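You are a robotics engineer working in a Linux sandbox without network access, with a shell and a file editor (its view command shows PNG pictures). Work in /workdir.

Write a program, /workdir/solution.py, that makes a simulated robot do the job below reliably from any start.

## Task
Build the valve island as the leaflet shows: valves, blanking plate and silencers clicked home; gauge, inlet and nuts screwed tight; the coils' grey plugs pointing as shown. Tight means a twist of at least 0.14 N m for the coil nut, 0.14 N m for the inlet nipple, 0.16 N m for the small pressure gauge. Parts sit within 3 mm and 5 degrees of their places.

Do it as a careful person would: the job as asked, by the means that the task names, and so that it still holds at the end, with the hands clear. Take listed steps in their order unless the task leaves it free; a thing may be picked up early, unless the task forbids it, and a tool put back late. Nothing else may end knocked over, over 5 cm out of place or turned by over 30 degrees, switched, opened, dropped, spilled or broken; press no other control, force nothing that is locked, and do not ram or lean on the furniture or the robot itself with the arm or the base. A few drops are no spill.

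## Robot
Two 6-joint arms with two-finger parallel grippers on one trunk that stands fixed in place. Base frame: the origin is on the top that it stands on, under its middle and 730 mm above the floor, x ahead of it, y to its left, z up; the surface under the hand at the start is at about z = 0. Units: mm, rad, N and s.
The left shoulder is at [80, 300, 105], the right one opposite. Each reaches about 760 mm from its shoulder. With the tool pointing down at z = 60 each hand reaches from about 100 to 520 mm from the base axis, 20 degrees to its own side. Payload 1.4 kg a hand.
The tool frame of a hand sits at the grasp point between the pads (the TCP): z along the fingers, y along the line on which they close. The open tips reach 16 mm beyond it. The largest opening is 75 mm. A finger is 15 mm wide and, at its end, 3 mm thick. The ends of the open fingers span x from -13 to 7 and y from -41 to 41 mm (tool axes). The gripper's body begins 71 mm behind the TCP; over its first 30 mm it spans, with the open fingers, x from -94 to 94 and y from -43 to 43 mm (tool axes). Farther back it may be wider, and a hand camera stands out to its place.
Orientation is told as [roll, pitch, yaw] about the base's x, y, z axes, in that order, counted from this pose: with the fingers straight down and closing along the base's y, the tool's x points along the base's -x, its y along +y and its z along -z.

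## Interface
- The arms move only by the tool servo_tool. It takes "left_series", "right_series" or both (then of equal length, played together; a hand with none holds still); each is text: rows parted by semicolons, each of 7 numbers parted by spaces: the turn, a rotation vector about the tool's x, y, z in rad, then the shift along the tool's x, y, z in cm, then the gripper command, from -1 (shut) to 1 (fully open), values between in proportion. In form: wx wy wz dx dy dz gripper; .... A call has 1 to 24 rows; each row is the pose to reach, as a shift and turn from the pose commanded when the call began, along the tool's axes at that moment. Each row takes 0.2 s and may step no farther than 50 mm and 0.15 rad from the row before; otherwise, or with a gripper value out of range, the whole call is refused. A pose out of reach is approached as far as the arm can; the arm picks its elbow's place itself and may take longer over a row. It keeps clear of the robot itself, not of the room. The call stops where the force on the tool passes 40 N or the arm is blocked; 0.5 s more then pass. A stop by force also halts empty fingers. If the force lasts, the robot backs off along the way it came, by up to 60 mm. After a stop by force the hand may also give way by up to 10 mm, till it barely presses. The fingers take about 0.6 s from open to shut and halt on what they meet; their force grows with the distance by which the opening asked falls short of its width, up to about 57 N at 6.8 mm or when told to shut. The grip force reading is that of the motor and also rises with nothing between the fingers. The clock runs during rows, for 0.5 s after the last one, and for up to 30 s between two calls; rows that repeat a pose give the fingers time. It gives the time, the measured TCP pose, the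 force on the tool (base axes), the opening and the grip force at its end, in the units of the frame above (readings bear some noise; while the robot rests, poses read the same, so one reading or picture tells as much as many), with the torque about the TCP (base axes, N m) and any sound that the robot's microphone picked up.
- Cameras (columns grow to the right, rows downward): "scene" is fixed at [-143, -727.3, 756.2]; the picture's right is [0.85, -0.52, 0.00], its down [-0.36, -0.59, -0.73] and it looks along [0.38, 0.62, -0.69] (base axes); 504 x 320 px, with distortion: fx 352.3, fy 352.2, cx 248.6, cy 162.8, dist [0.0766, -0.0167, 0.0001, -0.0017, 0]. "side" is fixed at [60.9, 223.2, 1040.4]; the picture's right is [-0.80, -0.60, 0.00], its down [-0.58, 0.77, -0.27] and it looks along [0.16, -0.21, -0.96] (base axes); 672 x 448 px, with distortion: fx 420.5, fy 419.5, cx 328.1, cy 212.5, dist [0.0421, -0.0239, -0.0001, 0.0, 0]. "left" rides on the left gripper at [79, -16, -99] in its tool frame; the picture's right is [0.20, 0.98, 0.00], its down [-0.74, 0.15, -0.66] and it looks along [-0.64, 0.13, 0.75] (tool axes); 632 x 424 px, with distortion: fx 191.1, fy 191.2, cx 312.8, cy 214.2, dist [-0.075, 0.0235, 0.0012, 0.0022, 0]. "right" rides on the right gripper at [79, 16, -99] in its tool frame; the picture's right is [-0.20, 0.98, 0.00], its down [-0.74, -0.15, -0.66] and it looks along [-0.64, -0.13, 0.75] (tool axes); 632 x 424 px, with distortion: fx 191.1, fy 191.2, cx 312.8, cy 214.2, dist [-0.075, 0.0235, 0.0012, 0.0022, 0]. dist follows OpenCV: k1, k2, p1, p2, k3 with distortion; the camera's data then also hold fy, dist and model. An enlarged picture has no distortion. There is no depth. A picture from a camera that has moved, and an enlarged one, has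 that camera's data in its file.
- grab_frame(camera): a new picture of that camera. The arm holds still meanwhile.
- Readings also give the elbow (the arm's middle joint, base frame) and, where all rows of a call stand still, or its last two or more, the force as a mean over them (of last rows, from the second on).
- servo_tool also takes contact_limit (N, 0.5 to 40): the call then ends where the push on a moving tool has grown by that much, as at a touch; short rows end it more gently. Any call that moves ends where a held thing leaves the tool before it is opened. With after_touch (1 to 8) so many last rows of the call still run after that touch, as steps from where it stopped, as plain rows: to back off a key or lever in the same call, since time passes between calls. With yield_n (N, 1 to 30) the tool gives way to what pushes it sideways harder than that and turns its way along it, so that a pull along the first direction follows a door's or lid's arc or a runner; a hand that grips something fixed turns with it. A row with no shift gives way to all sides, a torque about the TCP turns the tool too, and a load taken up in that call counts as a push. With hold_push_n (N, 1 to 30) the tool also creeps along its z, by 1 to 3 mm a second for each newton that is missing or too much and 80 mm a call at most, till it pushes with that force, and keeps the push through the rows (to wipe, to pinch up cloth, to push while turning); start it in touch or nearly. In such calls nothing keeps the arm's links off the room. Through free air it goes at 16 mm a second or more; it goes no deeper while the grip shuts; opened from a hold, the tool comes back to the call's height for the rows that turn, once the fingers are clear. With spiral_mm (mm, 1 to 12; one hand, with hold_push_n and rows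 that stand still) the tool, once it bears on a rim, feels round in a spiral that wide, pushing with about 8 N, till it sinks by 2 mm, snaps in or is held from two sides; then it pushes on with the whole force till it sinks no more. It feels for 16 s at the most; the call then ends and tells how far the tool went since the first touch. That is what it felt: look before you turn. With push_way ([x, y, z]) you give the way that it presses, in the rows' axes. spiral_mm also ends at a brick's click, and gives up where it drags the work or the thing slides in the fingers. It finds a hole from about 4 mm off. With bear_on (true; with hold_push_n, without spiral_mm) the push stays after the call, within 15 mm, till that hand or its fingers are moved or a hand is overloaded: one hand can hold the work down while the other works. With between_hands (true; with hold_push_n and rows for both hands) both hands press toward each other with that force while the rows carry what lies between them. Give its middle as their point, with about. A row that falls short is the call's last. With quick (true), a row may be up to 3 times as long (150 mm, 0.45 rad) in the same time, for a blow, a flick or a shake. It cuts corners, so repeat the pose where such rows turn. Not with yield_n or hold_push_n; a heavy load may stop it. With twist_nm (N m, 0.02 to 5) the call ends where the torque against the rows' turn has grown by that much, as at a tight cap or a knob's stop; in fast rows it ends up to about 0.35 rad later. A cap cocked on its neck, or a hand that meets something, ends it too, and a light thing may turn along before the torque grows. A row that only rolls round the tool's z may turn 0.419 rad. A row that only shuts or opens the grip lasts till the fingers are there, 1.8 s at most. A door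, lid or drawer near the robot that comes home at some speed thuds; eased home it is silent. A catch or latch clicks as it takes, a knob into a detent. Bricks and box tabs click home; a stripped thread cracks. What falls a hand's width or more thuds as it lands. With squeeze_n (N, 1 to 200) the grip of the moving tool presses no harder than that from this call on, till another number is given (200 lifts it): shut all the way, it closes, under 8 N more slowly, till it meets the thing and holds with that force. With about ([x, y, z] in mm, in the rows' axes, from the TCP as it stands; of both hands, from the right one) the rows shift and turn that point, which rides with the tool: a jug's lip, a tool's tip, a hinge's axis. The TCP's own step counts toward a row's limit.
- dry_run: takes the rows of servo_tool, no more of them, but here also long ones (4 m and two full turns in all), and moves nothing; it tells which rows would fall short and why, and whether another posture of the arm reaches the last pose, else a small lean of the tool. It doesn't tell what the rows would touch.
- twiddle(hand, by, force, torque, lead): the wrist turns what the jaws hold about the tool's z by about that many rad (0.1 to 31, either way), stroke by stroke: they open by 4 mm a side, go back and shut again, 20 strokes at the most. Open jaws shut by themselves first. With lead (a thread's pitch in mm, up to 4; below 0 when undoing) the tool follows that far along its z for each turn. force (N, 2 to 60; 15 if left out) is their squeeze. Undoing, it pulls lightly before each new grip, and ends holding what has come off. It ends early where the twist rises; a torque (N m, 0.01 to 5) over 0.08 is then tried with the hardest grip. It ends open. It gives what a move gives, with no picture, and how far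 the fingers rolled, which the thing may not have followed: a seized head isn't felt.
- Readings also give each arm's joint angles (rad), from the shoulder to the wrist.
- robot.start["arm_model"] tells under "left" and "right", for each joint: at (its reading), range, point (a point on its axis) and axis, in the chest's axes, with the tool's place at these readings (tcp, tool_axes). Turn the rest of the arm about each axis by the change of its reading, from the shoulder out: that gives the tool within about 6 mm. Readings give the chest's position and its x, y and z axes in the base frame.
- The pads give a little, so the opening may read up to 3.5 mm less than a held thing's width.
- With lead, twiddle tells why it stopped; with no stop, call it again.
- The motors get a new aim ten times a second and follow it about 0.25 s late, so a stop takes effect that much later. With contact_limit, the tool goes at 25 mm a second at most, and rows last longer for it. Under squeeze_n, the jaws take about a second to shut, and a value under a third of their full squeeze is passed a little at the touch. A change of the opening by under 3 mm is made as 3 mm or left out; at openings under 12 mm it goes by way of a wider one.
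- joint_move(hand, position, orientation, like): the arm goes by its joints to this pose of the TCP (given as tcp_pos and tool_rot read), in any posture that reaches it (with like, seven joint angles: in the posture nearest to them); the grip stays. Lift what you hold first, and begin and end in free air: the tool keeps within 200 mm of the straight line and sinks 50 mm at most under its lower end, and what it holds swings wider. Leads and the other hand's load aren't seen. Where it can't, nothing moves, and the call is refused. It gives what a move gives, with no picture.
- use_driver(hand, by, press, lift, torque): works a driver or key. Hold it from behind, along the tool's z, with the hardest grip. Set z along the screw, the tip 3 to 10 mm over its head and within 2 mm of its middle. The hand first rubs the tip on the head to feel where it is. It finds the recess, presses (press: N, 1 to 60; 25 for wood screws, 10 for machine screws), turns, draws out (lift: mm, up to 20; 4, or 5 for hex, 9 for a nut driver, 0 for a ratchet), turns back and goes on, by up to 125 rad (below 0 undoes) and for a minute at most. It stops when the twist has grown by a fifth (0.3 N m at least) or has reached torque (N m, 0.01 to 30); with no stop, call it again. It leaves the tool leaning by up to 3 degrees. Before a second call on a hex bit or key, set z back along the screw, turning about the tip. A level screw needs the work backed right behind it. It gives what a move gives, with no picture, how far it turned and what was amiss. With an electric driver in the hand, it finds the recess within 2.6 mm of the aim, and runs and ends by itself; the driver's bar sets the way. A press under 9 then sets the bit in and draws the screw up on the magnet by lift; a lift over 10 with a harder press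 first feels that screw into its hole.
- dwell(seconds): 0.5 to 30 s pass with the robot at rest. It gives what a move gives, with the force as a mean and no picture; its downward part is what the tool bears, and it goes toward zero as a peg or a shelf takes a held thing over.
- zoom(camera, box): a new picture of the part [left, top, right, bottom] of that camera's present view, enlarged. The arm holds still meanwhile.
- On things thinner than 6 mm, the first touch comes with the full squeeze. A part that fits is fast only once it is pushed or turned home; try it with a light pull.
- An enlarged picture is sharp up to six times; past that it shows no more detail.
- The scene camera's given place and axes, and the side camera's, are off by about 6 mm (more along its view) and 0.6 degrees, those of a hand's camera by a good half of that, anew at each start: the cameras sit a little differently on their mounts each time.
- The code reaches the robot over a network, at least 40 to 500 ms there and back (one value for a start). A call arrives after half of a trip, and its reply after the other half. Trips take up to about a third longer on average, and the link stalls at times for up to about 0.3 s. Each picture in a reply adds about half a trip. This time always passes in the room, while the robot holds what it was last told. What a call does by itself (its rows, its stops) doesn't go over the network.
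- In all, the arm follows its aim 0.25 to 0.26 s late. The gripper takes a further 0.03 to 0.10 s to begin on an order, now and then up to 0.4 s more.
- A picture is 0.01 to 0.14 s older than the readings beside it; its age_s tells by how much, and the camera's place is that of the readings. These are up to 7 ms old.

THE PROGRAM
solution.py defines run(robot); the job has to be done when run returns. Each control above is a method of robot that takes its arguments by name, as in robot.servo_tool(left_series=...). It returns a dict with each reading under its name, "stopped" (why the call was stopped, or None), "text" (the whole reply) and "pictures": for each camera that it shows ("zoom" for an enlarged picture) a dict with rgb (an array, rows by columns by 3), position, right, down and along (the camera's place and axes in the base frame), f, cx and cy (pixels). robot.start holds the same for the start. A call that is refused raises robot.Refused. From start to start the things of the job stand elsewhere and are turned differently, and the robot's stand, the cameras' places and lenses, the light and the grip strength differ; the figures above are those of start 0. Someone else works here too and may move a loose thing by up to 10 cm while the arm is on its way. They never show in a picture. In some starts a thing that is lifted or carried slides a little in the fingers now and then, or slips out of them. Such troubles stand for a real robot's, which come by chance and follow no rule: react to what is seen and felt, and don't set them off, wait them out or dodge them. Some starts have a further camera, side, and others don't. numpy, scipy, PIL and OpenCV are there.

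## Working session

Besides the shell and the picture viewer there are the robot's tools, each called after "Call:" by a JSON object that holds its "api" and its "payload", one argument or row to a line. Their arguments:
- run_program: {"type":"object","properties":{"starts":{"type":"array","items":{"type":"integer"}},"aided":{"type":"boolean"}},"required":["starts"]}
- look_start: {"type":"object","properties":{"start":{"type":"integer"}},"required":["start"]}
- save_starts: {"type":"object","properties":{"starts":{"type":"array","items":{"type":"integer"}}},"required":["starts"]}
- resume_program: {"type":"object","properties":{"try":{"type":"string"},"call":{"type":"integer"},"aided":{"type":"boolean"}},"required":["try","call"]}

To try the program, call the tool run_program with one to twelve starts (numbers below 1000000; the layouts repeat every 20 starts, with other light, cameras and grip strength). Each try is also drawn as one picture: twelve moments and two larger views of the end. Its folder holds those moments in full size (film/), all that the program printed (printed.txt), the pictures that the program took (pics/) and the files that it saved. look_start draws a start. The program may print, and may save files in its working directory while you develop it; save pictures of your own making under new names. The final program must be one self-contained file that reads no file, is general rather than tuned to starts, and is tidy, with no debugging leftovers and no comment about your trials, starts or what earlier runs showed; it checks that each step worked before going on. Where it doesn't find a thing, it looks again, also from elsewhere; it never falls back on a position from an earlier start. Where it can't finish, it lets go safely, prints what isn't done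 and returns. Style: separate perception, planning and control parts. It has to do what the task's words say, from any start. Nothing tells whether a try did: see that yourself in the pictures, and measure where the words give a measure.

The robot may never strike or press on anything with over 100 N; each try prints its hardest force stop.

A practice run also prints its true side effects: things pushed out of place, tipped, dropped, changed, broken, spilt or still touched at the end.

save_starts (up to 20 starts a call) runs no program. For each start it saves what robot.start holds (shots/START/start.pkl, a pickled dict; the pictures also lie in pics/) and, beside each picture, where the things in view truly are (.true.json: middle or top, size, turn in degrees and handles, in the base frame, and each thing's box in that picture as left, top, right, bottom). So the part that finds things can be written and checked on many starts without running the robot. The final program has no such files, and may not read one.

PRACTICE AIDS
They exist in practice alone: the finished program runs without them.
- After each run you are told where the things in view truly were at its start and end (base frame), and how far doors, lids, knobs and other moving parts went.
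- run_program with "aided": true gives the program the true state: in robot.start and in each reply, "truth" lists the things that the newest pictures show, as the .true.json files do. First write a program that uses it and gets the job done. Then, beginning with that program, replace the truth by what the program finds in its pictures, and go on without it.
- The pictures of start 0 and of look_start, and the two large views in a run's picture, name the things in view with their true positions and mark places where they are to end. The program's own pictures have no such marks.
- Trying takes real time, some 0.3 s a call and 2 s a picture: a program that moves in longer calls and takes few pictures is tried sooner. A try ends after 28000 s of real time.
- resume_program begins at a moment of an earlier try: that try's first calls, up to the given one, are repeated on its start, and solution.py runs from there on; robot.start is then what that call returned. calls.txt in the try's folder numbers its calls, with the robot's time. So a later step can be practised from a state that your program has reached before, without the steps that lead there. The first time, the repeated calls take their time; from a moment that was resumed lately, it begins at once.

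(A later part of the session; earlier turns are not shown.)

```bash
cd /workdir && cat src/30_pictures.py src/35_calibration.py
```

```text
# ======================================================================================
# Perception: pictures, and how well a model at a pose agrees with them
# ======================================================================================

# Colour clusters: material, share, then the mean and the spread of log(red / green),
# log(blue / green) and log brightness, with the table's colour brought to TABLE_COLOUR.
TABLE_COLOUR = np.array([84.0, 102.0, 83.0])
PALETTE = [
    (TABLE, 0.97, -0.18, -0.19, 4.58, 0.021, 0.025, 0.17),
    (TABLE, 0.02, -0.19, -0.20, 4.30, 0.025, 0.029, 0.26),
    (TABLE, 0.01, -0.03, -0.16, 4.05, 0.065, 0.070, 0.28),
    (WOOD, 0.95, 0.16, -0.40, 4.86, 0.023, 0.029, 0.16),
    (WOOD, 0.05, 0.18, -0.45, 4.45, 0.023, 0.036, 0.25),
    (ALU, 0.64, 0.03, -0.13, 5.01, 0.022, 0.032, 0.20),
    (ALU, 0.19, 0.05, -0.19, 4.55, 0.029, 0.035, 0.25),
    (ALU, 0.17, -0.02, -0.06, 5.31, 0.037, 0.037, 0.14),
    (WHITE, 0.79, 0.00, -0.09, 5.13, 0.024, 0.031, 0.20),
    (WHITE, 0.12, 0.04, -0.15, 4.50, 0.036, 0.056, 0.39),
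    (WHITE, 0.09, -0.05, -0.03, 5.30, 0.045, 0.036, 0.12),
    (GREY, 0.75, -0.02, -0.04, 4.75, 0.020, 0.025, 0.24),
    (GREY, 0.13, 0.04, -0.13, 4.17, 0.035, 0.050, 0.44),
    (GREY, 0.12, 0.11, -0.27, 3.82, 0.027, 0.060, 0.24),
    (BLACK, 0.37, 0.03, -0.07, 3.45, 0.033, 0.044, 0.43),
    (BLACK, 0.31, -0.01, -0.02, 4.27, 0.022, 0.029, 0.21),
    (BLACK, 0.20, 0.19, -0.37, 3.44, 0.039, 0.078, 0.52),
    (BLACK, 0.11, 0.02, -0.17, 3.05, 0.120, 0.069, 0.38),
    (BRASS, 0.46, 0.22, -0.82, 4.30, 0.040, 0.083, 0.33),
    (BRASS, 0.35, 0.38, -1.18, 3.97, 0.046, 0.119, 0.27),
    (BRASS, 0.12, 0.15, -0.64, 4.79, 0.046, 0.094, 0.31),
    (BRASS, 0.05, 0.05, -0.24, 4.77, 0.074, 0.136, 0.44),
    (BRASS, 0.02, 0.18, -0.95, 3.66, 0.095, 0.119, 0.32),
    (RED, 0.65, 1.33, -0.27, 3.63, 0.120, 0.084, 0.36),
    (RED, 0.27, 1.08, -0.18, 4.19, 0.118, 0.069, 0.36),
    (RED, 0.05, 0.72, -0.42, 3.63, 0.236, 0.113, 0.46),
    (RED, 0.03, 1.02, -0.27, 3.07, 0.140, 0.110, 0.39),
    (BLUE, 0.43, -0.49, 0.52, 4.43, 0.111, 0.090, 0.40),
    (BLUE, 0.41, -0.61, 0.56, 4.13, 0.135, 0.079, 0.41),
    (BLUE, 0.09, -0.21, 0.29, 3.63, 0.121, 0.091, 0.63),
    (BLUE, 0.07, 0.03, -0.01, 4.13, 0.100, 0.148, 0.63),
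    (GREEN, 0.35, -0.68, -0.55, 4.32, 0.100, 0.078, 0.30),
    (GREEN, 0.34, -0.90, -0.69, 3.92, 0.105, 0.074, 0.33),
    (GREEN, 0.23, -0.47, -0.83, 3.29, 0.187, 0.107, 0.38),
    (GREEN, 0.07, -0.13, -0.62, 4.03, 0.130, 0.120, 0.39),
]
ODD_COLOUR = -5.0          # log density granted to any colour in the background
RARITY = 3.5               # log of how much rarer a part's material is than table or board
EDGE_CHANCE = 0.35         # match that a model's edge finds where there is none
RANDOM = np.random.default_rng(0)


def colour_features(rgb):
    red, green, blue = np.moveaxis(np.log(np.asarray(rgb, np.float32) + 8), -1, 0)
    return np.stack([red - green, blue - green, (red + green + blue) / 3], -1)


class Palette:
    """Looks up each material's log density for a colour."""

    LOW, STEP = np.array([-1.5, -1.9, 2.0]), np.array([0.025, 0.03, 0.12])
    SIZE = (140, 100, 34)

    def __init__(self):
        axes = [low + step * np.arange(size)
                for low, step, size in zip(self.LOW, self.STEP, self.SIZE)]
        density = np.full((STEEL + 1, *self.SIZE), 1e-9, np.float32)
        for material, share, *numbers in PALETTE:
            for part, widening in ((0.95, 1.25), (0.05, 3.0)):
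                bells = [np.exp(-0.5 * ((axis - mean) / spread) ** 2) / (2.5 * spread) for
                         axis, mean, spread in zip(axes, numbers[:3], widening * np.array(numbers[3:]))]
                density[material] += part * share * np.einsum("i,j,k", *bells)
        self.density = np.log(density).reshape(STEEL + 1, -1)
        expected = self.density - np.where(np.arange(STEEL + 1) <= WOOD, 0, RARITY)[:, None]
        self.rival = np.array([np.delete(expected, material, 0).max(0).clip(ODD_COLOUR)
                               for material in range(STEEL + 1)], np.float32)

    def odds(self, codes, materials, behind):
        """From -1 to 1: how much the colours speak for the materials, against what may be behind."""
        rival = self.rival[materials, codes]
        rival = np.where(behind == TABLE, rival, np.maximum(rival, self.density[behind, codes]))
        return np.clip((self.density[materials, codes] - rival) / 3, -1, 1) * (materials != STEEL)

    def codes(self, rgb):
        cells = np.rint((colour_features(rgb) - self.LOW) / self.STEP).astype(np.int32)
        return np.ravel_multi_index(np.moveaxis(cells, -1, 0), self.SIZE, mode="clip").astype(np.int32)


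COLOURS = Palette()


def white_balance(images):
    """Channel gains that bring the commonest greenish colour, the table's, to TABLE_COLOUR."""
    pixels = np.concatenate([cv2.blur(image, (5, 5))[::5, ::5].reshape(-1, 3) for image in images])
    features, middle = colour_features(pixels), colour_features(TABLE_COLOUR)
    for reach in (0.17, 0.12, 0.08, 0.06):
        near = (norm(features[:, :2] - middle[:2]) < reach) & (features[:, 2] > 4.0)
        if not near.any():
            return np.ones(3)
        middle = np.median(features[near], 0)
    return TABLE_COLOUR / np.median(pixels[near], 0)


class Picture:
    """An undistorted picture, its camera's pose and what stands in front of the scene."""

    def __init__(self, data, camera, gains):
        self.rgb, self.camera, self.gains = data["rgb"], camera, gains
        self.focal, self.centre = data["f"], np.array([data["cx"], data["cy"]])
        self.size = np.array(self.rgb.shape[1::-1])
        self.in_front = []                                  # (shape, pose in the camera's frame)
        self.behind = np.full(self.rgb.shape[:2], TABLE, np.uint8)

    @cached_property
    def smooth(self):
        return cv2.GaussianBlur(self.rgb.astype(np.float32), (0, 0), 0.8)

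    @cached_property
    def codes(self):
        return COLOURS.codes(self.smooth * self.gains.astype(np.float32))

    @cached_property
    def open(self):
        mask = np.ones(self.rgb.shape[:2], np.uint8)
        for shape, place in self.in_front:
            for solid in shape.solids:
                self.paint(mask, carry(place, solid.corners), 0, 0.5)
        return mask > 0

    def pixels(self, local):
        return local[..., :2] / np.maximum(local[..., 2:], 5) * self.focal + self.centre

    def holds(self, pixels, border=1):
        return ((pixels >= border) & (pixels < self.size - 1 - border)).all(-1)

    def paint(self, image, corners, value, grown):
        """Fills the outline of a convex piece, given in the camera's frame."""
        ahead, back = corners[corners[:, 2] > 10], corners[corners[:, 2] <= 10]
        if len(ahead):
            share = (ahead[:, None, 2:] - 10) / (ahead[:, None, 2:] - back[:, 2:])
            cuts = (ahead[:, None] + share * (back - ahead[:, None])).reshape(-1, 3)
            outline = cv2.convexHull(np.rint(self.pixels(np.r_[ahead, cuts])).astype(np.int32))
            cv2.fillConvexPoly(image, outline, value)
            width = int(2 * grown * self.focal / ahead[:, 2].mean())
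            cv2.polylines(image, [outline], True, value, max(width, 1))

    def expect(self, things):
        """Notes the known things, whose colours then don't speak for anything else."""
        self.behind[:] = TABLE
        pieces = [(carry(inverse(self.camera) @ place, solid.corners), solid.material)
                  for shape, place in things for solid in shape.solids
                  if solid.material not in (WOOD, STEEL)]
        for corners, material in sorted(pieces, key=lambda piece: -norm(piece[0].mean(0))):
            self.paint(self.behind, corners, material, 1.5)

    def evidence(self, local, materials):
        """For points in the camera's frame: from -1 to 1 for their material; and if seen."""
        pixels = self.pixels(local)
        column, row = np.moveaxis(np.rint(pixels.clip(0, self.size - 1)).astype(np.int32), -1, 0)
        seen = self.holds(pixels) & self.open[row, column] & (local[..., 2] > 20)
        return seen * COLOURS.odds(self.codes[row, column], materials, self.behind[row, column]), seen

    def edges_across(self, pixels, normals, reach):
        """Along each normal: where the picture has edges, and how clear they are (0 to 1)."""
        step = max(0.7, reach / 14)
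        offsets = np.arange(-int(reach / step) - 2, int(reach / step) + 3) * step
        line = pixels[:, None] + offsets[:, None] * normals[:, None]
        aside = 1.5 * normals[:, None, ::-1] * [-1, 1]
        profile = sum(cv2.remap(self.smooth, (line + k * aside).astype(np.float32), None,
                                cv2.INTER_LINEAR, borderMode=cv2.BORDER_REPLICATE)
                      for k in (-1, 0, 1)) / 3
        slope = (profile[:, 2:] - profile[:, :-2]) / (2 * min(step, 1.5))
        level = cv2.blur(profile, (5, 1))[:, 2:-2] + 25
        before, here, after = (norm(part / level)
                               for part in (slope[:, :-2], slope[:, 1:-1], slope[:, 2:]))
        peak = (here > before) & (here >= after)
        lean = (before - after) / np.minimum(before - 2 * here + after, -1e-9)
        return offsets[2:-2] + 0.5 * step * lean * peak, peak * here ** 2 / (here ** 2 + 0.04 ** 2)


def colour_support(shape, places, picture, distance):
    """For each pose: the area (mm^2 at that distance) with the right colours, and all that is seen."""
    points, materials, areas = shape.looks
    local = inverse(picture.camera) @ places
    eyes = inverse(local)[:, :3, 3] - shape.centre
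    sight = (eyes @ shape.SIGHTS.T).argmax(1)
    odds, seen = picture.evidence(carry(local, points[sight]), materials[sight])
    area = areas[sight] * (distance / norm(eyes)) ** 2
    return odds.mean(1) * area, (seen & (materials[sight] != STEEL)).mean(1) * area


class EdgeMatch:
    """The edges of a shape at a pose beside those of a picture, linear in a change of pose."""

    def __init__(self, shape, place, picture, width, others):
        local = inverse(picture.camera) @ place
        shown = shape.visible_edges(inverse(local)[:3, 3])
        points = carry(local, shape.points[shown])
        seen = (points[:, 2] > 20) & picture.holds(picture.pixels(points), 2)
        nearby = [(other, inverse(picture.camera) @ at) for other, at in others]
        for other, at in picture.in_front + nearby:
            back = inverse(at)
            seen[seen] = ~other.hides(carry(back, points[seen]), back[:3, 3], 0.7)
        self.shown, points = shown[seen], points[seen]
        self.length = 0.0
        if len(points) < 4:
            return
        pixels, scale = picture.pixels(points), picture.focal / points[:, 2]
        ahead = points + 0.01 * shape.tangents[self.shown] @ local[:3, :3].T
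        along = (picture.pixels(ahead) - pixels) / 0.01
        normals = unit(along)[:, ::-1] * [-1, 1]
        self.weights = shape.lengths[self.shown] * np.clip(norm(along) / scale, 0, 1)
        self.length = self.weights.sum()
        self.width = max(1.0, width * np.median(scale))
        self.offsets, self.clarity = picture.edges_across(pixels, normals, 2.5 * self.width)
        slant = -(normals * points[:, :2]).sum(1) / points[:, 2]
        self.pull = np.c_[normals, slant] * scale[:, None] @ local[:3, :3]
        self.rates = np.c_[self.pull, np.cross(shape.points[self.shown], self.pull)]

    def after(self, step):
        """Each point's distance from its best edge, and the match with it."""
        errors = self.offsets - (self.rates @ step)[:, None]
        match = self.clarity * np.exp(-0.5 * (errors / self.width) ** 2)
        best = np.arange(len(match)), match.argmax(1)
        return errors[best], match[best]

    def equations(self, step):
        errors, match = self.after(step)
        weighted = self.rates.T * (match * self.weights / (4 * self.width ** 2))
        return weighted @ self.rates, weighted @ errors, match @ self.weights


@dataclass
class Fit:
    place: np.ndarray
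    matched: float = 0.0                     # mm of the model's edges that the pictures show
    length: float = 0.0                      # mm that they should show
    information: np.ndarray = None
    slack: list = field(default_factory=list)
    colour: float = 0.0                      # from -1 to 1: how well the colours agree
    score: float = 0.0                       # all evidence for it, in mm^2

    @property
    def share(self):
        return self.matched / max(self.length, 1e-6)


def information(shift_spread, turn_spread):
    spread = np.r_[np.broadcast_to(shift_spread, 3), np.broadcast_to(turn_spread, 3)]
    return np.diag(1.0 / spread ** 2)


def fit_edges(shape, start, pictures, widths, prior, others=(), expected=None):
    """Draws the shape's edges onto the pictures', from ever narrower bands (mm).

    Of several pictures each may be a little off by itself, as the joints have play."""
    expected = start if expected is None else expected
    play = information(0.8, 0.004) if len(pictures) > 1 else information(1e-3, 1e-5)
    fit = Fit(start, information=prior, slack=[np.zeros(6) for _ in pictures])
    for width in widths:
        matches = [(EdgeMatch(shape, fit.place @ as_pose(slack), picture, width, others), slack)
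                   for picture, slack in zip(pictures, fit.slack)]
        matches = [(match, slack, slack.copy()) for match, slack in matches if match.length]
        step, departure = np.zeros(6), between(expected, fit.place)
        for _ in range(5):
            fit.information, push, fit.matched = prior.copy(), -prior @ (departure + step), 0.0
            terms = []
            for match, slack, first in matches:
                stiffness, pull, matched = match.equations(step + slack - first)
                give, own = np.linalg.inv(stiffness + play), pull - play @ slack
                fit.information += stiffness - stiffness @ give @ stiffness
                push += pull - stiffness @ give @ own
                fit.matched += matched
                terms.append((slack, give, own, stiffness))
            change = np.linalg.solve(fit.information, push)
            step += change
            for slack, give, own, stiffness in terms:
                slack += give @ (own - stiffness @ change)
        fit.place, fit.length = fit.place @ as_pose(step), sum(m[0].length for m in matches)
    return fit


def climb(shape, seeds, pictures, rounds, spread, penalty=None):
    """Improves the poses by random steps, for their colours, and keeps the best unlike ones.

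    Each round: poses kept, steps tried from each, their size in units of the spread (base axes)."""
    distances = [np.median(norm(carry(seeds, [shape.centre])[:, 0] - picture.camera[:3, 3]))
                 for picture in pictures]
    for kept, tries, size in rounds:
        steps = RANDOM.normal(size=(len(seeds), tries, 6)) * spread * size
        steps[:, 0] = 0
        steps[:, 1:tries // 2, 3:] = 0
        centres = pose(position=carry(seeds, [shape.centre]))
        trials = (centres @ as_pose(steps) @ inverse(centres) @ seeds[:, None]).reshape(-1, 4, 4)
        scores = np.mean([colour_support(shape, trials, picture, distance)[0]
                          for picture, distance in zip(pictures, distances)], 0)
        scores = (scores - penalty(trials) if penalty else scores).reshape(-1, tries)
        seeds = trials[np.arange(len(seeds)) * tries + scores.argmax(1)]
        order = np.argsort(-scores.max(1))
        seeds, scores = seeds[order], scores.max(1)[order]
        chosen = shape.unlike(seeds, 2.5 * spread[0] * size + 1, kept)
        seeds, scores = seeds[chosen], scores[chosen]
    return seeds, scores
# ======================================================================================
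# Perception: calibration of the arms and their cameras
# ======================================================================================

def find_mount(pictures, given_mount):
    """Where the camera sits on the hand, from pictures of the fingers: (picture, gap), ..."""
    prior, tool = information(4.0, 0.006), inverse(given_mount)
    views = [(finger_outline(gap), Picture(picture.data, np.eye(4), picture.gains))
             for picture, gap in pictures]
    starts = [tool @ shift(x, y, z) for x, z in ((0, 0), (3, 3), (-3, -3), (4, -4), (-4, 4))
              for y in (-4, 0, 4)]
    fit = max((fit_edges(views[0][0], start, [views[0][1]], (3, 1.5, 0.7, 0.3), prior, expected=tool)
               for start in starts), key=lambda fit: fit.share)
    for shape, picture in views[1:]:
        fit = fit_edges(shape, fit.place, [picture], (1, 0.5, 0.3), fit.information)
    return inverse(fit.place) if fit.share > 0.35 else given_mount


@dataclass
class Sighting:
    arm: object
    joints: np.ndarray
    thing: object
    seen: np.ndarray                  # the thing's pose in the camera's frame
    weight: np.ndarray                # turns an error of that pose into standard deviations


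class Calibration:
    """Finds the arms' errors that let all sightings of things on the table agree.

    For each arm: the joints' zeros, the camera's mount, and the tool's offset at the start."""

    PLAY = np.array([3, 1.5, 1.5, 2, 3, 3]) * 1e-3
    SPREAD = np.r_[0.015, 0.012, 0.02, 0.05, 0.03, 0.03, 0.5, 0.5, 1.5, [0.003] * 3, 3, 1.5, 3]

    def __init__(self, arms):
        self.arms, self.sightings = arms, []
        self.mounts = np.array([arm.mount for arm in arms])
        self.values = np.zeros((len(arms), len(self.SPREAD)))

    def add(self, picture, thing, fit):
        arm = picture.arm
        seen = inverse(picture.camera) @ fit.place
        wobble = between(arm.tool_at(picture.joints) @ arm.mount @ seen,
                         arm.tool_at(picture.joints + np.diag(self.PLAY)) @ arm.mount @ seen)
        spread = (4 * np.linalg.inv(fit.information) + wobble.T @ wobble
                  + np.linalg.inv(information(0.3, 0.001)))
        weight = np.linalg.inv(np.linalg.cholesky(spread))
        self.sightings.append(Sighting(arm, picture.joints, thing, seen, weight))

    def unpack(self, values):
        own, places = values[:self.values.size].reshape(self.values.shape), values[self.values.size:]
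        feet = np.array([arm.base + offset - arm.start_rates @ zeros
                         for arm, zeros, offset in zip(self.arms, own[:, :6], own[:, 12:])])
        return own[:, :6], self.mounts @ as_pose(own[:, 6:12]), feet, on_table(*places.reshape(-1, 3).T)

    def solve(self):
        """Updates the arms and the things; returns how well each sighting fits, from 0 to 1."""
        things = list(dict.fromkeys(sighting.thing for sighting in self.sightings))
        arm_of = np.array([self.arms.index(sighting.arm) for sighting in self.sightings])
        thing_of = np.array([things.index(sighting.thing) for sighting in self.sightings])
        joints, seen, weights = (np.array([getattr(sighting, name) for sighting in self.sightings])
                                 for name in ("joints", "seen", "weight"))
        firmness = np.r_[np.tile(self.SPREAD ** -2, len(self.arms)), np.full(3 * len(things), 1e-12)]

        def errors(values):
            zeros, mounts, feet, places = self.unpack(values)
            found = forward(feet[arm_of], joints + zeros[arm_of]) @ mounts[arm_of] @ seen
            return (weights @ between(found, places[thing_of])[..., None])[..., 0]

        values = np.concatenate([*self.values,
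                                 *[[*thing.place[:2, 3], yaw_of(thing.place)] for thing in things]])
        for scale in (1e3, 100, 30, 15, 15, 15):
            now = errors(values)
            trust = 1 / (1 + (now ** 2).sum(1) / scale)
            rates = np.array([(errors(values + 1e-5 * change) - now).ravel() / 1e-5
                              for change in np.eye(len(values))])
            trusted = rates * np.repeat(trust, 6)
            values = values - np.linalg.solve(trusted @ rates.T + np.diag(firmness),
                                              trusted @ now.ravel() + firmness * values)
        self.values = values[:self.values.size].reshape(self.values.shape)
        *own, places = self.unpack(values)
        for arm, zeros, mount, foot in zip(self.arms, *own):
            arm.errors, arm.mount, arm.foot = zeros, mount, foot
        for thing, place in zip(things, places):
            thing.place = place
        return trust
```

```bash
cd /workdir && cat src/40_finding.py src/45_scene.py
```

```text
# ======================================================================================
# Perception: finding the table, the boards, the leaflet and the manifold
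# ======================================================================================

def grid_of(*axes):
    return np.stack(np.meshgrid(*axes, indexing="ij"), -1)


def haloed(shape, width):
    """The shape's big pieces with a strip of bare table round them."""
    (x0, y0, _), (x1, y1, _) = shape.corners.min(0) - width, shape.corners.max(0) + width
    return Shape([solid for solid in shape.solids if solid.radius > 50]
                 + [prism(TABLE, rectangle(x0, x1, y0, y1), -1, 0)], spacing=100)


def find_flat(shape, seeds, pictures, turns=(0,)):
    """The best fit of a big thing that stands on the table near one of the seeds."""
    def lifted(places):
        return shape.radius * ((places[:, 2, 3] / 15) ** 2 + (tilt_of(places) / 0.06) ** 2)

    rounds = [(80, 2, 1), (20, 24, 1), (6, 60, 0.5), (3, 100, 0.25)]
    places, _ = climb(HALOS[shape], seeds, pictures, rounds, np.repeat([10, 0.06], 3), lifted)
    fits = [fit_edges(shape, place @ turn(Z, angle), pictures, (10, 6, 3, 1.5, 0.7), information(30, 0.1))
            for place in places for angle in turns]
    return max(fits, key=lambda fit: fit.matched - EDGE_CHANCE * fit.length)


HALOS = {shape: haloed(shape, 20) for shape in (MANIFOLD, VALVE_BOARD, FITTINGS_BOARD, LEAFLET)}


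def seeds_on_table(xs, ys, yaws):
    return on_table(*grid_of(xs, ys, yaws).reshape(-1, 3).T)


def find_manifold(picture, near=None):
    """Anywhere between the arms, or near where it is thought to be."""
    if near is None:
        seeds = seeds_on_table(np.arange(170, 431, 30), np.arange(-190, 131, 30), circle_steps(20)[:10])
        fit = find_flat(MANIFOLD, seeds, [picture], (0, np.pi))
    else:
        fit = fit_edges(MANIFOLD, near, [picture], (6, 3, 1.5, 0.7), information(30, 0.1))
        if fit.share < 0.7:
            seeds = near @ as_pose(RANDOM.normal(size=(100, 6)) * [15, 15, 5, 0.02, 0.02, 0.05])
            fit = max(fit, find_flat(MANIFOLD, seeds, [picture]), key=lambda fit: fit.share)
    if fit.share < 0.75:
        fits = [fit_edges(MANIFOLD, fit.place @ shift(x, 0, 0), [picture], (6, 3, 1.5, 0.7), information(30, 0.1))
                for x in np.arange(-84, 85, 14)]
        fit = max(fit, *fits, key=lambda fit: fit.matched - 0.5 * fit.length)
    return fit_edges(MANIFOLD, fit.place, [picture], (0.7, 0.4), information(30, 0.1))


def levelled(place):
    return on_table(*place[:2, 3], yaw_of(place))


def find_board(side, pictures):
    seeds = seeds_on_table(np.arange(220, 441, 30), side * np.arange(160, 501, 30), (-0.2, 0, 0.2))
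    fits = {shape: find_flat(shape, seeds, pictures) for shape in (VALVE_BOARD, FITTINGS_BOARD)}
    shape = max(fits, key=lambda shape: fits[shape].matched - 0.5 * fits[shape].length)
    return Thing(shape, levelled(fits[shape].place)) if fits[shape].share > 0.5 else None


def find_leaflet(pictures):
    seeds = seeds_on_table(np.arange(380, 621, 30), np.arange(-240, 201, 40), (-0.15, 0, 0.15))
    fit = find_flat(LEAFLET, seeds, pictures)
    return Thing(LEAFLET, levelled(fit.place)) if fit.share > 0.45 else None


def find_table(boards, pictures):
    """The table's pose, told by the middle of its far edge; the boards lie about its middle."""
    x, y, _ = np.mean([board.place[:3, 3] for board in boards], 0)
    start, prior = shift(x + TABLE_DEPTH / 2 - 10, y + 20, 0), information([20, 20, 2], [0.003, 0.003, 0.01])
    fits = [fit_edges(TABLE_TOP, start @ shift(0, aside, 0), pictures, (12, 8, 4, 3), prior, expected=start)
            for aside in (-20, 0, 20)]
    return Thing(TABLE_TOP, levelled(max(fits, key=lambda fit: fit.share).place))


# ======================================================================================
# Perception: finding the parts
# ======================================================================================

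def best_views(pictures, point, radius, count, others=()):
    """Sharp pictures of a point from unlike sides."""
    around = point + radius * np.r_[np.eye(3), -np.eye(3)[:2], np.zeros((1, 3))]
    sights, worth = np.array([unit(picture.camera[:3, 3] - point) for picture in pictures]), []
    for picture in pictures:
        local = carry(inverse(picture.camera), around)
        _, seen = picture.evidence(local, np.full(len(around), STEEL))
        for shape, place in others:
            back = inverse(place)
            seen &= ~shape.hides(carry(back, around), carry(back, picture.camera[:3, 3]), -3)
        worth.append((seen.mean() > 0.6) * seen.mean() ** 2 * picture.focal / norm(local[-1]))
    worth, chosen = np.array(worth), []
    while len(chosen) < count and worth.max() > 0:
        chosen.append(worth.argmax())
        worth = worth * np.minimum(norm(sights - sights[chosen[-1]]) / 0.6, 1)
    return [pictures[index] for index in chosen]


def support_gap(shape, places, ground):
    """How far the shape floats above the ground; below 0 when it sinks in."""
    points = carry(places, shape.outline)
    return (points[..., 2] - ground.height(points)).min(-1)


def judge(shape, fit, pictures):
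    """Adds the colours' verdict to a fit of edges."""
    distances = [norm(picture.camera[:3, 3] - carry(fit.place, shape.centre)) for picture in pictures]
    right, seen = np.sum([colour_support(shape, fit.place[None], picture, distance)
                          for picture, distance in zip(pictures, distances)], 0)[:, 0]
    fit.colour = right / max(seen, 1.0)
    fit.score = (right + 10 * (fit.matched - EDGE_CHANCE * fit.length)) / len(pictures)
    return fit


def fit_part(kind, starts, pictures, others=(), widths=(2.5, 1.3, 0.7), twins=True):
    """The best fit from these poses, and from the look-alike turns of that one."""
    def fit(start, bands):
        found = fit_edges(kind.shape, start, pictures, bands, information(5, 0.15), others)
        return judge(kind.shape, found, pictures)

    best = max((fit(start, widths) for start in starts), key=lambda fit: fit.score)
    if twins and kind.twins:
        turned = [best.place, *[best.place @ twin for twin in kind.twins]]
        best = max((fit(start, (1.3, *widths[-1:] * 2)) for start in turned), key=lambda fit: fit.score)
    return best


@cache
def attitudes(kind, rest=None):
    """Unlike turns about the kind's centre: those of one way of resting, or else any."""
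    period = 2 * np.pi / min(kind.shape.folds, 12)
    ups = [up for up in sphere_points(26 * min(kind.shape.folds, 3))
           if np.arctan2(up[1], up[0]) % (2 * np.pi) < period] if rest is None else [kind.ups[rest]]
    turns = turn(Z, circle_steps(12)) @ np.array([aligning(up, Z) for up in ups])[:, None]
    turns = turns.reshape(-1, 4, 4) @ inverse(shift(*kind.shape.centre))
    return turns[kind.shape.unlike(turns, 0.2 * kind.shape.radius, 400)]


def search_part(kind, spot, pictures, ground, others=()):
    """The best fit of a kind, at rest or leaning, that lies about a spot of the table."""
    def dropped(turns):
        places = moved(turns, [*spot[:2], 0])
        return moved(places, -support_gap(shape, places, ground)[:, None] * Z)

    def unlikely(places):
        return shape.radius * np.clip(np.abs(support_gap(shape, places, ground)) - 3, 0, 12)

    shape, reach = kind.shape, 2 + kind.shape.radius / 10
    searches = [climb(shape, dropped(attitudes(kind, rest)), pictures,
                      [(6, 24, 1.6), (3, 30, 0.8), (1, 50, 0.3)], np.array([reach, reach, 1, 0, 0, 0.15]), unlikely)
                for rest in range(len(kind.ups))]
    searches.append(climb(shape, dropped(attitudes(kind)), pictures,
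                          [(30, 8, 1.6), (10, 24, 1), (5, 50, 0.6), (3, 60, 0.3)], np.repeat([reach, 0.15], 3), unlikely))
    places, scores = map(np.concatenate, zip(*searches))
    if scores.max() < 0.25 * shape.looks[2].mean():
        return Fit(places[0])
    return fit_part(kind, places[scores > 0.6 * scores.max()], pictures, others)


def believable(fit):
    return fit.colour > 0.3 and fit.share > 0.42 and fit.colour + 2 * fit.share > 1.55


def certain(fit):
    return fit.colour > 0.15 and fit.share > 0.55 and fit.colour + 2 * fit.share > 1.8


class ColourMap:
    """For each cell of the table: how much the pictures speak for each material above it."""

    CELL = 4.0

    def __init__(self, pictures, ground, low, high):
        self.cells = grid_of(*[np.arange(a, b, self.CELL) for a, b in zip(low, high)], [0.0])[:, :, 0]
        self.cells[..., 2] = ground.height(self.cells)
        self.levels = {height: self.gather(pictures, height) for height in (4, 10, 24)}

    def gather(self, pictures, height):
        points = (self.cells + height * Z).reshape(-1, 3)
        sums, counts = np.zeros((STEEL, len(points))), np.zeros(len(points))
        for picture in pictures:
            local = carry(inverse(picture.camera), points)
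            inside = np.flatnonzero(picture.holds(picture.pixels(local)) & (local[:, 2] > 20))
            odds, seen = picture.evidence(local[inside], np.arange(STEEL)[:, None])
            sums[:, inside] += odds
            counts[inside] += seen
        self.views = counts.reshape(self.cells.shape[:2])
        return (sums / np.maximum(counts, 1.5)).reshape(STEEL, *self.cells.shape[:2])

    def peaks(self, materials, count):
        """The spots where these materials show most."""
        odds = np.max([cv2.GaussianBlur(self.levels[height][material], (0, 0), 1.2)
                       for height in (10, 24) for material in materials], 0)
        odds = cv2.GaussianBlur(odds, (0, 0), 1.0) - 9 * (self.cells[..., 2] > 45)
        tops = (odds == cv2.dilate(odds, np.ones((7, 7)))) & (odds > -0.35)
        return self.cells[tops][np.argsort(-odds[tops])[:count]]

    def clutter(self):
        """The cells that show neither table nor board."""
        bare = self.levels[4][[TABLE, WOOD]].max(0)
        return self.cells[(bare < -0.1) & (self.cells[..., 2] <= BOARD_TOP + 1)]


def overlap(first, second):
    """The share of the smaller thing that lies within the other."""
    small, big = sorted((first, second), key=lambda thing: thing.shape.radius)
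    if norm(small.centre - big.centre) > small.shape.radius + big.shape.radius:
        return 0.0
    points = small.shape.centre + 0.7 * (small.shape.outline - small.shape.centre)
    return (big.shape.depth(carry(inverse(big.place) @ small.place, points)) > -1).mean()


def find_parts(wanted, pictures, colours, ground, known):
    """The best fits for the wanted {kind: number} that keep out of the known things."""
    found = []
    for kind, number in wanted.items():
        for spot in colours.peaks(kind.colours, 2 * number + 2 + 8 * (BLACK in kind.colours)):
            taken = [thing for thing, fit in found if fit.share > 0.6 and fit.colour > 0.65]
            if any(thing.shape.depth(carry(inverse(thing.place), [spot + 10 * Z]))[0] > 0
                   for thing in [*known, *taken] if thing.kind or thing.shape is FOOT_PLATE):
                continue
            near = [thing for thing in [*known, *taken] if norm(thing.centre - spot) < thing.shape.radius + 60]
            views = best_views(pictures, spot + 12 * Z, 12, 4, near)
            fit = views and search_part(kind, spot, views, ground, near)
            if fit and believable(fit):
                found.append((Thing(kind.shape, fit.place, kind), fit))
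    chosen = []
    for thing, fit in sorted(found, key=lambda pair: -pair[1].score * pair[1].share ** 2):
        if (sum(other.kind is thing.kind for other in chosen) < wanted[thing.kind]
                and all(overlap(thing, other) < 0.2 for other in [*known, *chosen] if other.kind)):
            chosen.append(thing)
    return chosen
# ======================================================================================
# Perception: what is known of the scene
# ======================================================================================

def prior_in(frame, shift_spread, turn_spread):
    """Spreads told in another frame (its pose in the thing's), as information on the thing's pose."""
    back = frame[:3, :3].T
    rates = np.block([[back, back @ np.cross(np.eye(3), frame[:3, 3]).T], [np.zeros((3, 3)), back]])
    return rates.T @ information(shift_spread, turn_spread) @ rates


def levelled_part(kind, place):
    """The pose with the nearest way of resting taken exactly, if it is close to one."""
    ups = carry(turn(Z, circle_steps(min(kind.shape.folds, 360))), [*kind.ups, -Z]).reshape(-1, 3) @ place[:3, :3].T
    up, centre = ups[ups[:, 2].argmax()], pose(position=carry(place, kind.shape.centre))
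    return centre @ aligning(up, Z) @ inverse(centre) @ place if up[2] > np.cos(0.08) else place


def squared(kind, place):
    """Turns a round part about its own axis so that its x points as far up as it can."""
    lies = kind.shape.folds > 24 and np.hypot(*place[2, :2]) > 0.1
    return place @ turn(Z, np.arctan2(place[2, 1], place[2, 0]) * lies)


@lru_cache(2)
def island_with(seats):
    return joined([(MANIFOLD, np.eye(4)), *[(seat.kind.shape, seat.centred) for seat in seats]])


def fit_held(part, tool, picture, others):
    """Fits a part between the fingers, where it can only slide or pivot along the pads."""
    prior = prior_in(inverse(part.place) @ tool, [3, 0.5, 3], [0.015, 0.08, 0.015])
    picture.expect(others)

    def fit(start, widths):
        found = fit_edges(part.shape, start, [picture], widths, prior, expected=part.place)
        return judge(part.shape, found, [picture])

    best = fit(part.place, (2, 1.2, 0.6, 0.35, 0.25))
    if best.share < 0.65:
        steps = RANDOM.normal(size=(300, 6)) * [4, 0.3, 4, 0.01, 0.2, 0.01]
        starts = tool @ as_pose(steps) @ inverse(tool) @ part.place
        starts, _ = climb(part.shape, starts, [picture], [(10, 2, 0.5), (4, 30, 0.5)], np.repeat([1.5, 0.03], 3))
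        best = max(best, *[fit(start, (2, 1.2, 0.6, 0.35, 0.25)) for start in starts], key=lambda fit: fit.score)
    return best


class Scene:
    def __init__(self, arms):
        self.feet = [Thing(FOOT_PLATE, shift(*arm.base)) for arm in arms]
        self.barriers = [Thing(POLE, np.eye(4))]
        self.boards, self.leaflet, self.table, self.manifold = [], None, None, None
        self.parts, self.clutter = [], np.zeros((0, 3))
        self.unexplored = [Thing(block(100, 800, -800, 800, 80), np.eye(4))]

    @property
    def furniture(self):
        return [*self.feet, *self.boards, *[thing for thing in [self.leaflet] if thing]]

    def having(self, state):
        return [part for part in self.parts if part.state == state]

    def things(self, without=()):
        """All that stands on the table."""
        things = [*self.furniture, self.manifold, *self.having("loose"), *self.having("fitted")]
        return [thing for thing in things if thing and thing not in without]

    def around(self, point, reach, without=()):
        return [thing for thing in self.things(without)
                if norm(thing.centre - point) < thing.shape.radius + reach]

    def obstacles(self, without=()):
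        walls = [Thing(wall, self.table.place) for wall in WALLS]
        return [*self.things(without), *self.barriers, *walls, *self.unexplored]

    def missing(self):
        return NEEDED - Counter(part.kind for part in self.parts)

    def move_manifold(self, place):
        for part in self.having("fitted"):
            part.place = place @ inverse(self.manifold.place) @ part.place
        self.manifold.place = place

    def fit_island(self, picture):
        """Fits the manifold, with all that is on it, near its known pose."""
        shape = island_with(tuple(part.seat for part in self.having("fitted")))
        others = [*self.having("held"), *[part for part in self.having("loose") if norm(part.centre - self.manifold.centre) < 200]]
        prior = information([10, 10, 4], [0.01, 0.01, 0.04])
        fits = [fit_edges(shape, self.manifold.place, [picture], widths, prior, others)
                for widths in ((1.5, 0.8, 0.5, 0.3), (5, 3, 1.5, 0.8, 0.5, 0.3))]
        return max(fits, key=lambda fit: fit.share)

    def lay(self, part, place):
        """Notes that a part lies loose at about this pose."""
        place = squared(part.kind, levelled_part(part.kind, place))
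        gap = support_gap(part.shape, place, Relief([*self.furniture, self.manifold]))
        part.place, part.state = moved(place, -gap * (-8 < gap < 3.5) * Z), "loose"

    def refit(self, part, pictures, twins=False):
        """Fits a part that rests near its known pose."""
        near = self.around(part.centre, 80, [part])
        for picture in pictures:
            picture.expect(near)
        starts = [fit_edges(part.shape, moved(part.place, 3 * way), pictures, (2.5, 1.3),
                            information(4, 0.015), near).place for way in (0 * X, X, -X, Y, -Y)]
        starts = np.array([part.place, *starts])
        fit = fit_part(part.kind, starts[part.shape.unlike(starts, 0.7, 6)], pictures, near, (1.5, 0.8, 0.4), twins)
        if fit.share < 0.8:
            spread = np.repeat([3.0, 0.1], 3)
            starts, _ = climb(part.shape, part.place[None], pictures, [(6, 200, 1), (3, 40, 0.5)], spread)
            other = fit_part(part.kind, starts, pictures, near, (2.5, 1.5, 0.8, 0.4), twins)
            fit = max(fit, other, key=lambda fit: fit.score)
        return fit

    def update(self, pictures):
        """Checks the loose parts that these pictures show, and searches them for missing ones."""
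        for part in self.having("loose"):
            near = self.around(part.centre, 60, [part])
            views = best_views(pictures, part.centre, 0.7 * part.shape.radius, 3, near)
            if len(views) >= 2:
                fit = self.refit(part, views)
                part.place = fit.place
                if not certain(fit):
                    self.parts.remove(part)
        known = self.things()
        for picture in pictures:
            picture.expect(known)
        ground = Relief([*self.furniture, self.manifold])
        far, middle, _ = self.table.place[:3, 3]
        colours = ColourMap(pictures, ground, (60, middle - TABLE_WIDTH / 2), (far, middle + TABLE_WIDTH / 2))
        self.parts += find_parts(self.missing(), pictures, colours, ground, known)
        for part in self.having("loose"):
            self.lay(part, part.place)
        if self.unexplored:
            cells = colours.clutter()
            self.clutter = cells[Relief(self.things()).height(cells, 5) <= cells[:, 2] + 1]
```

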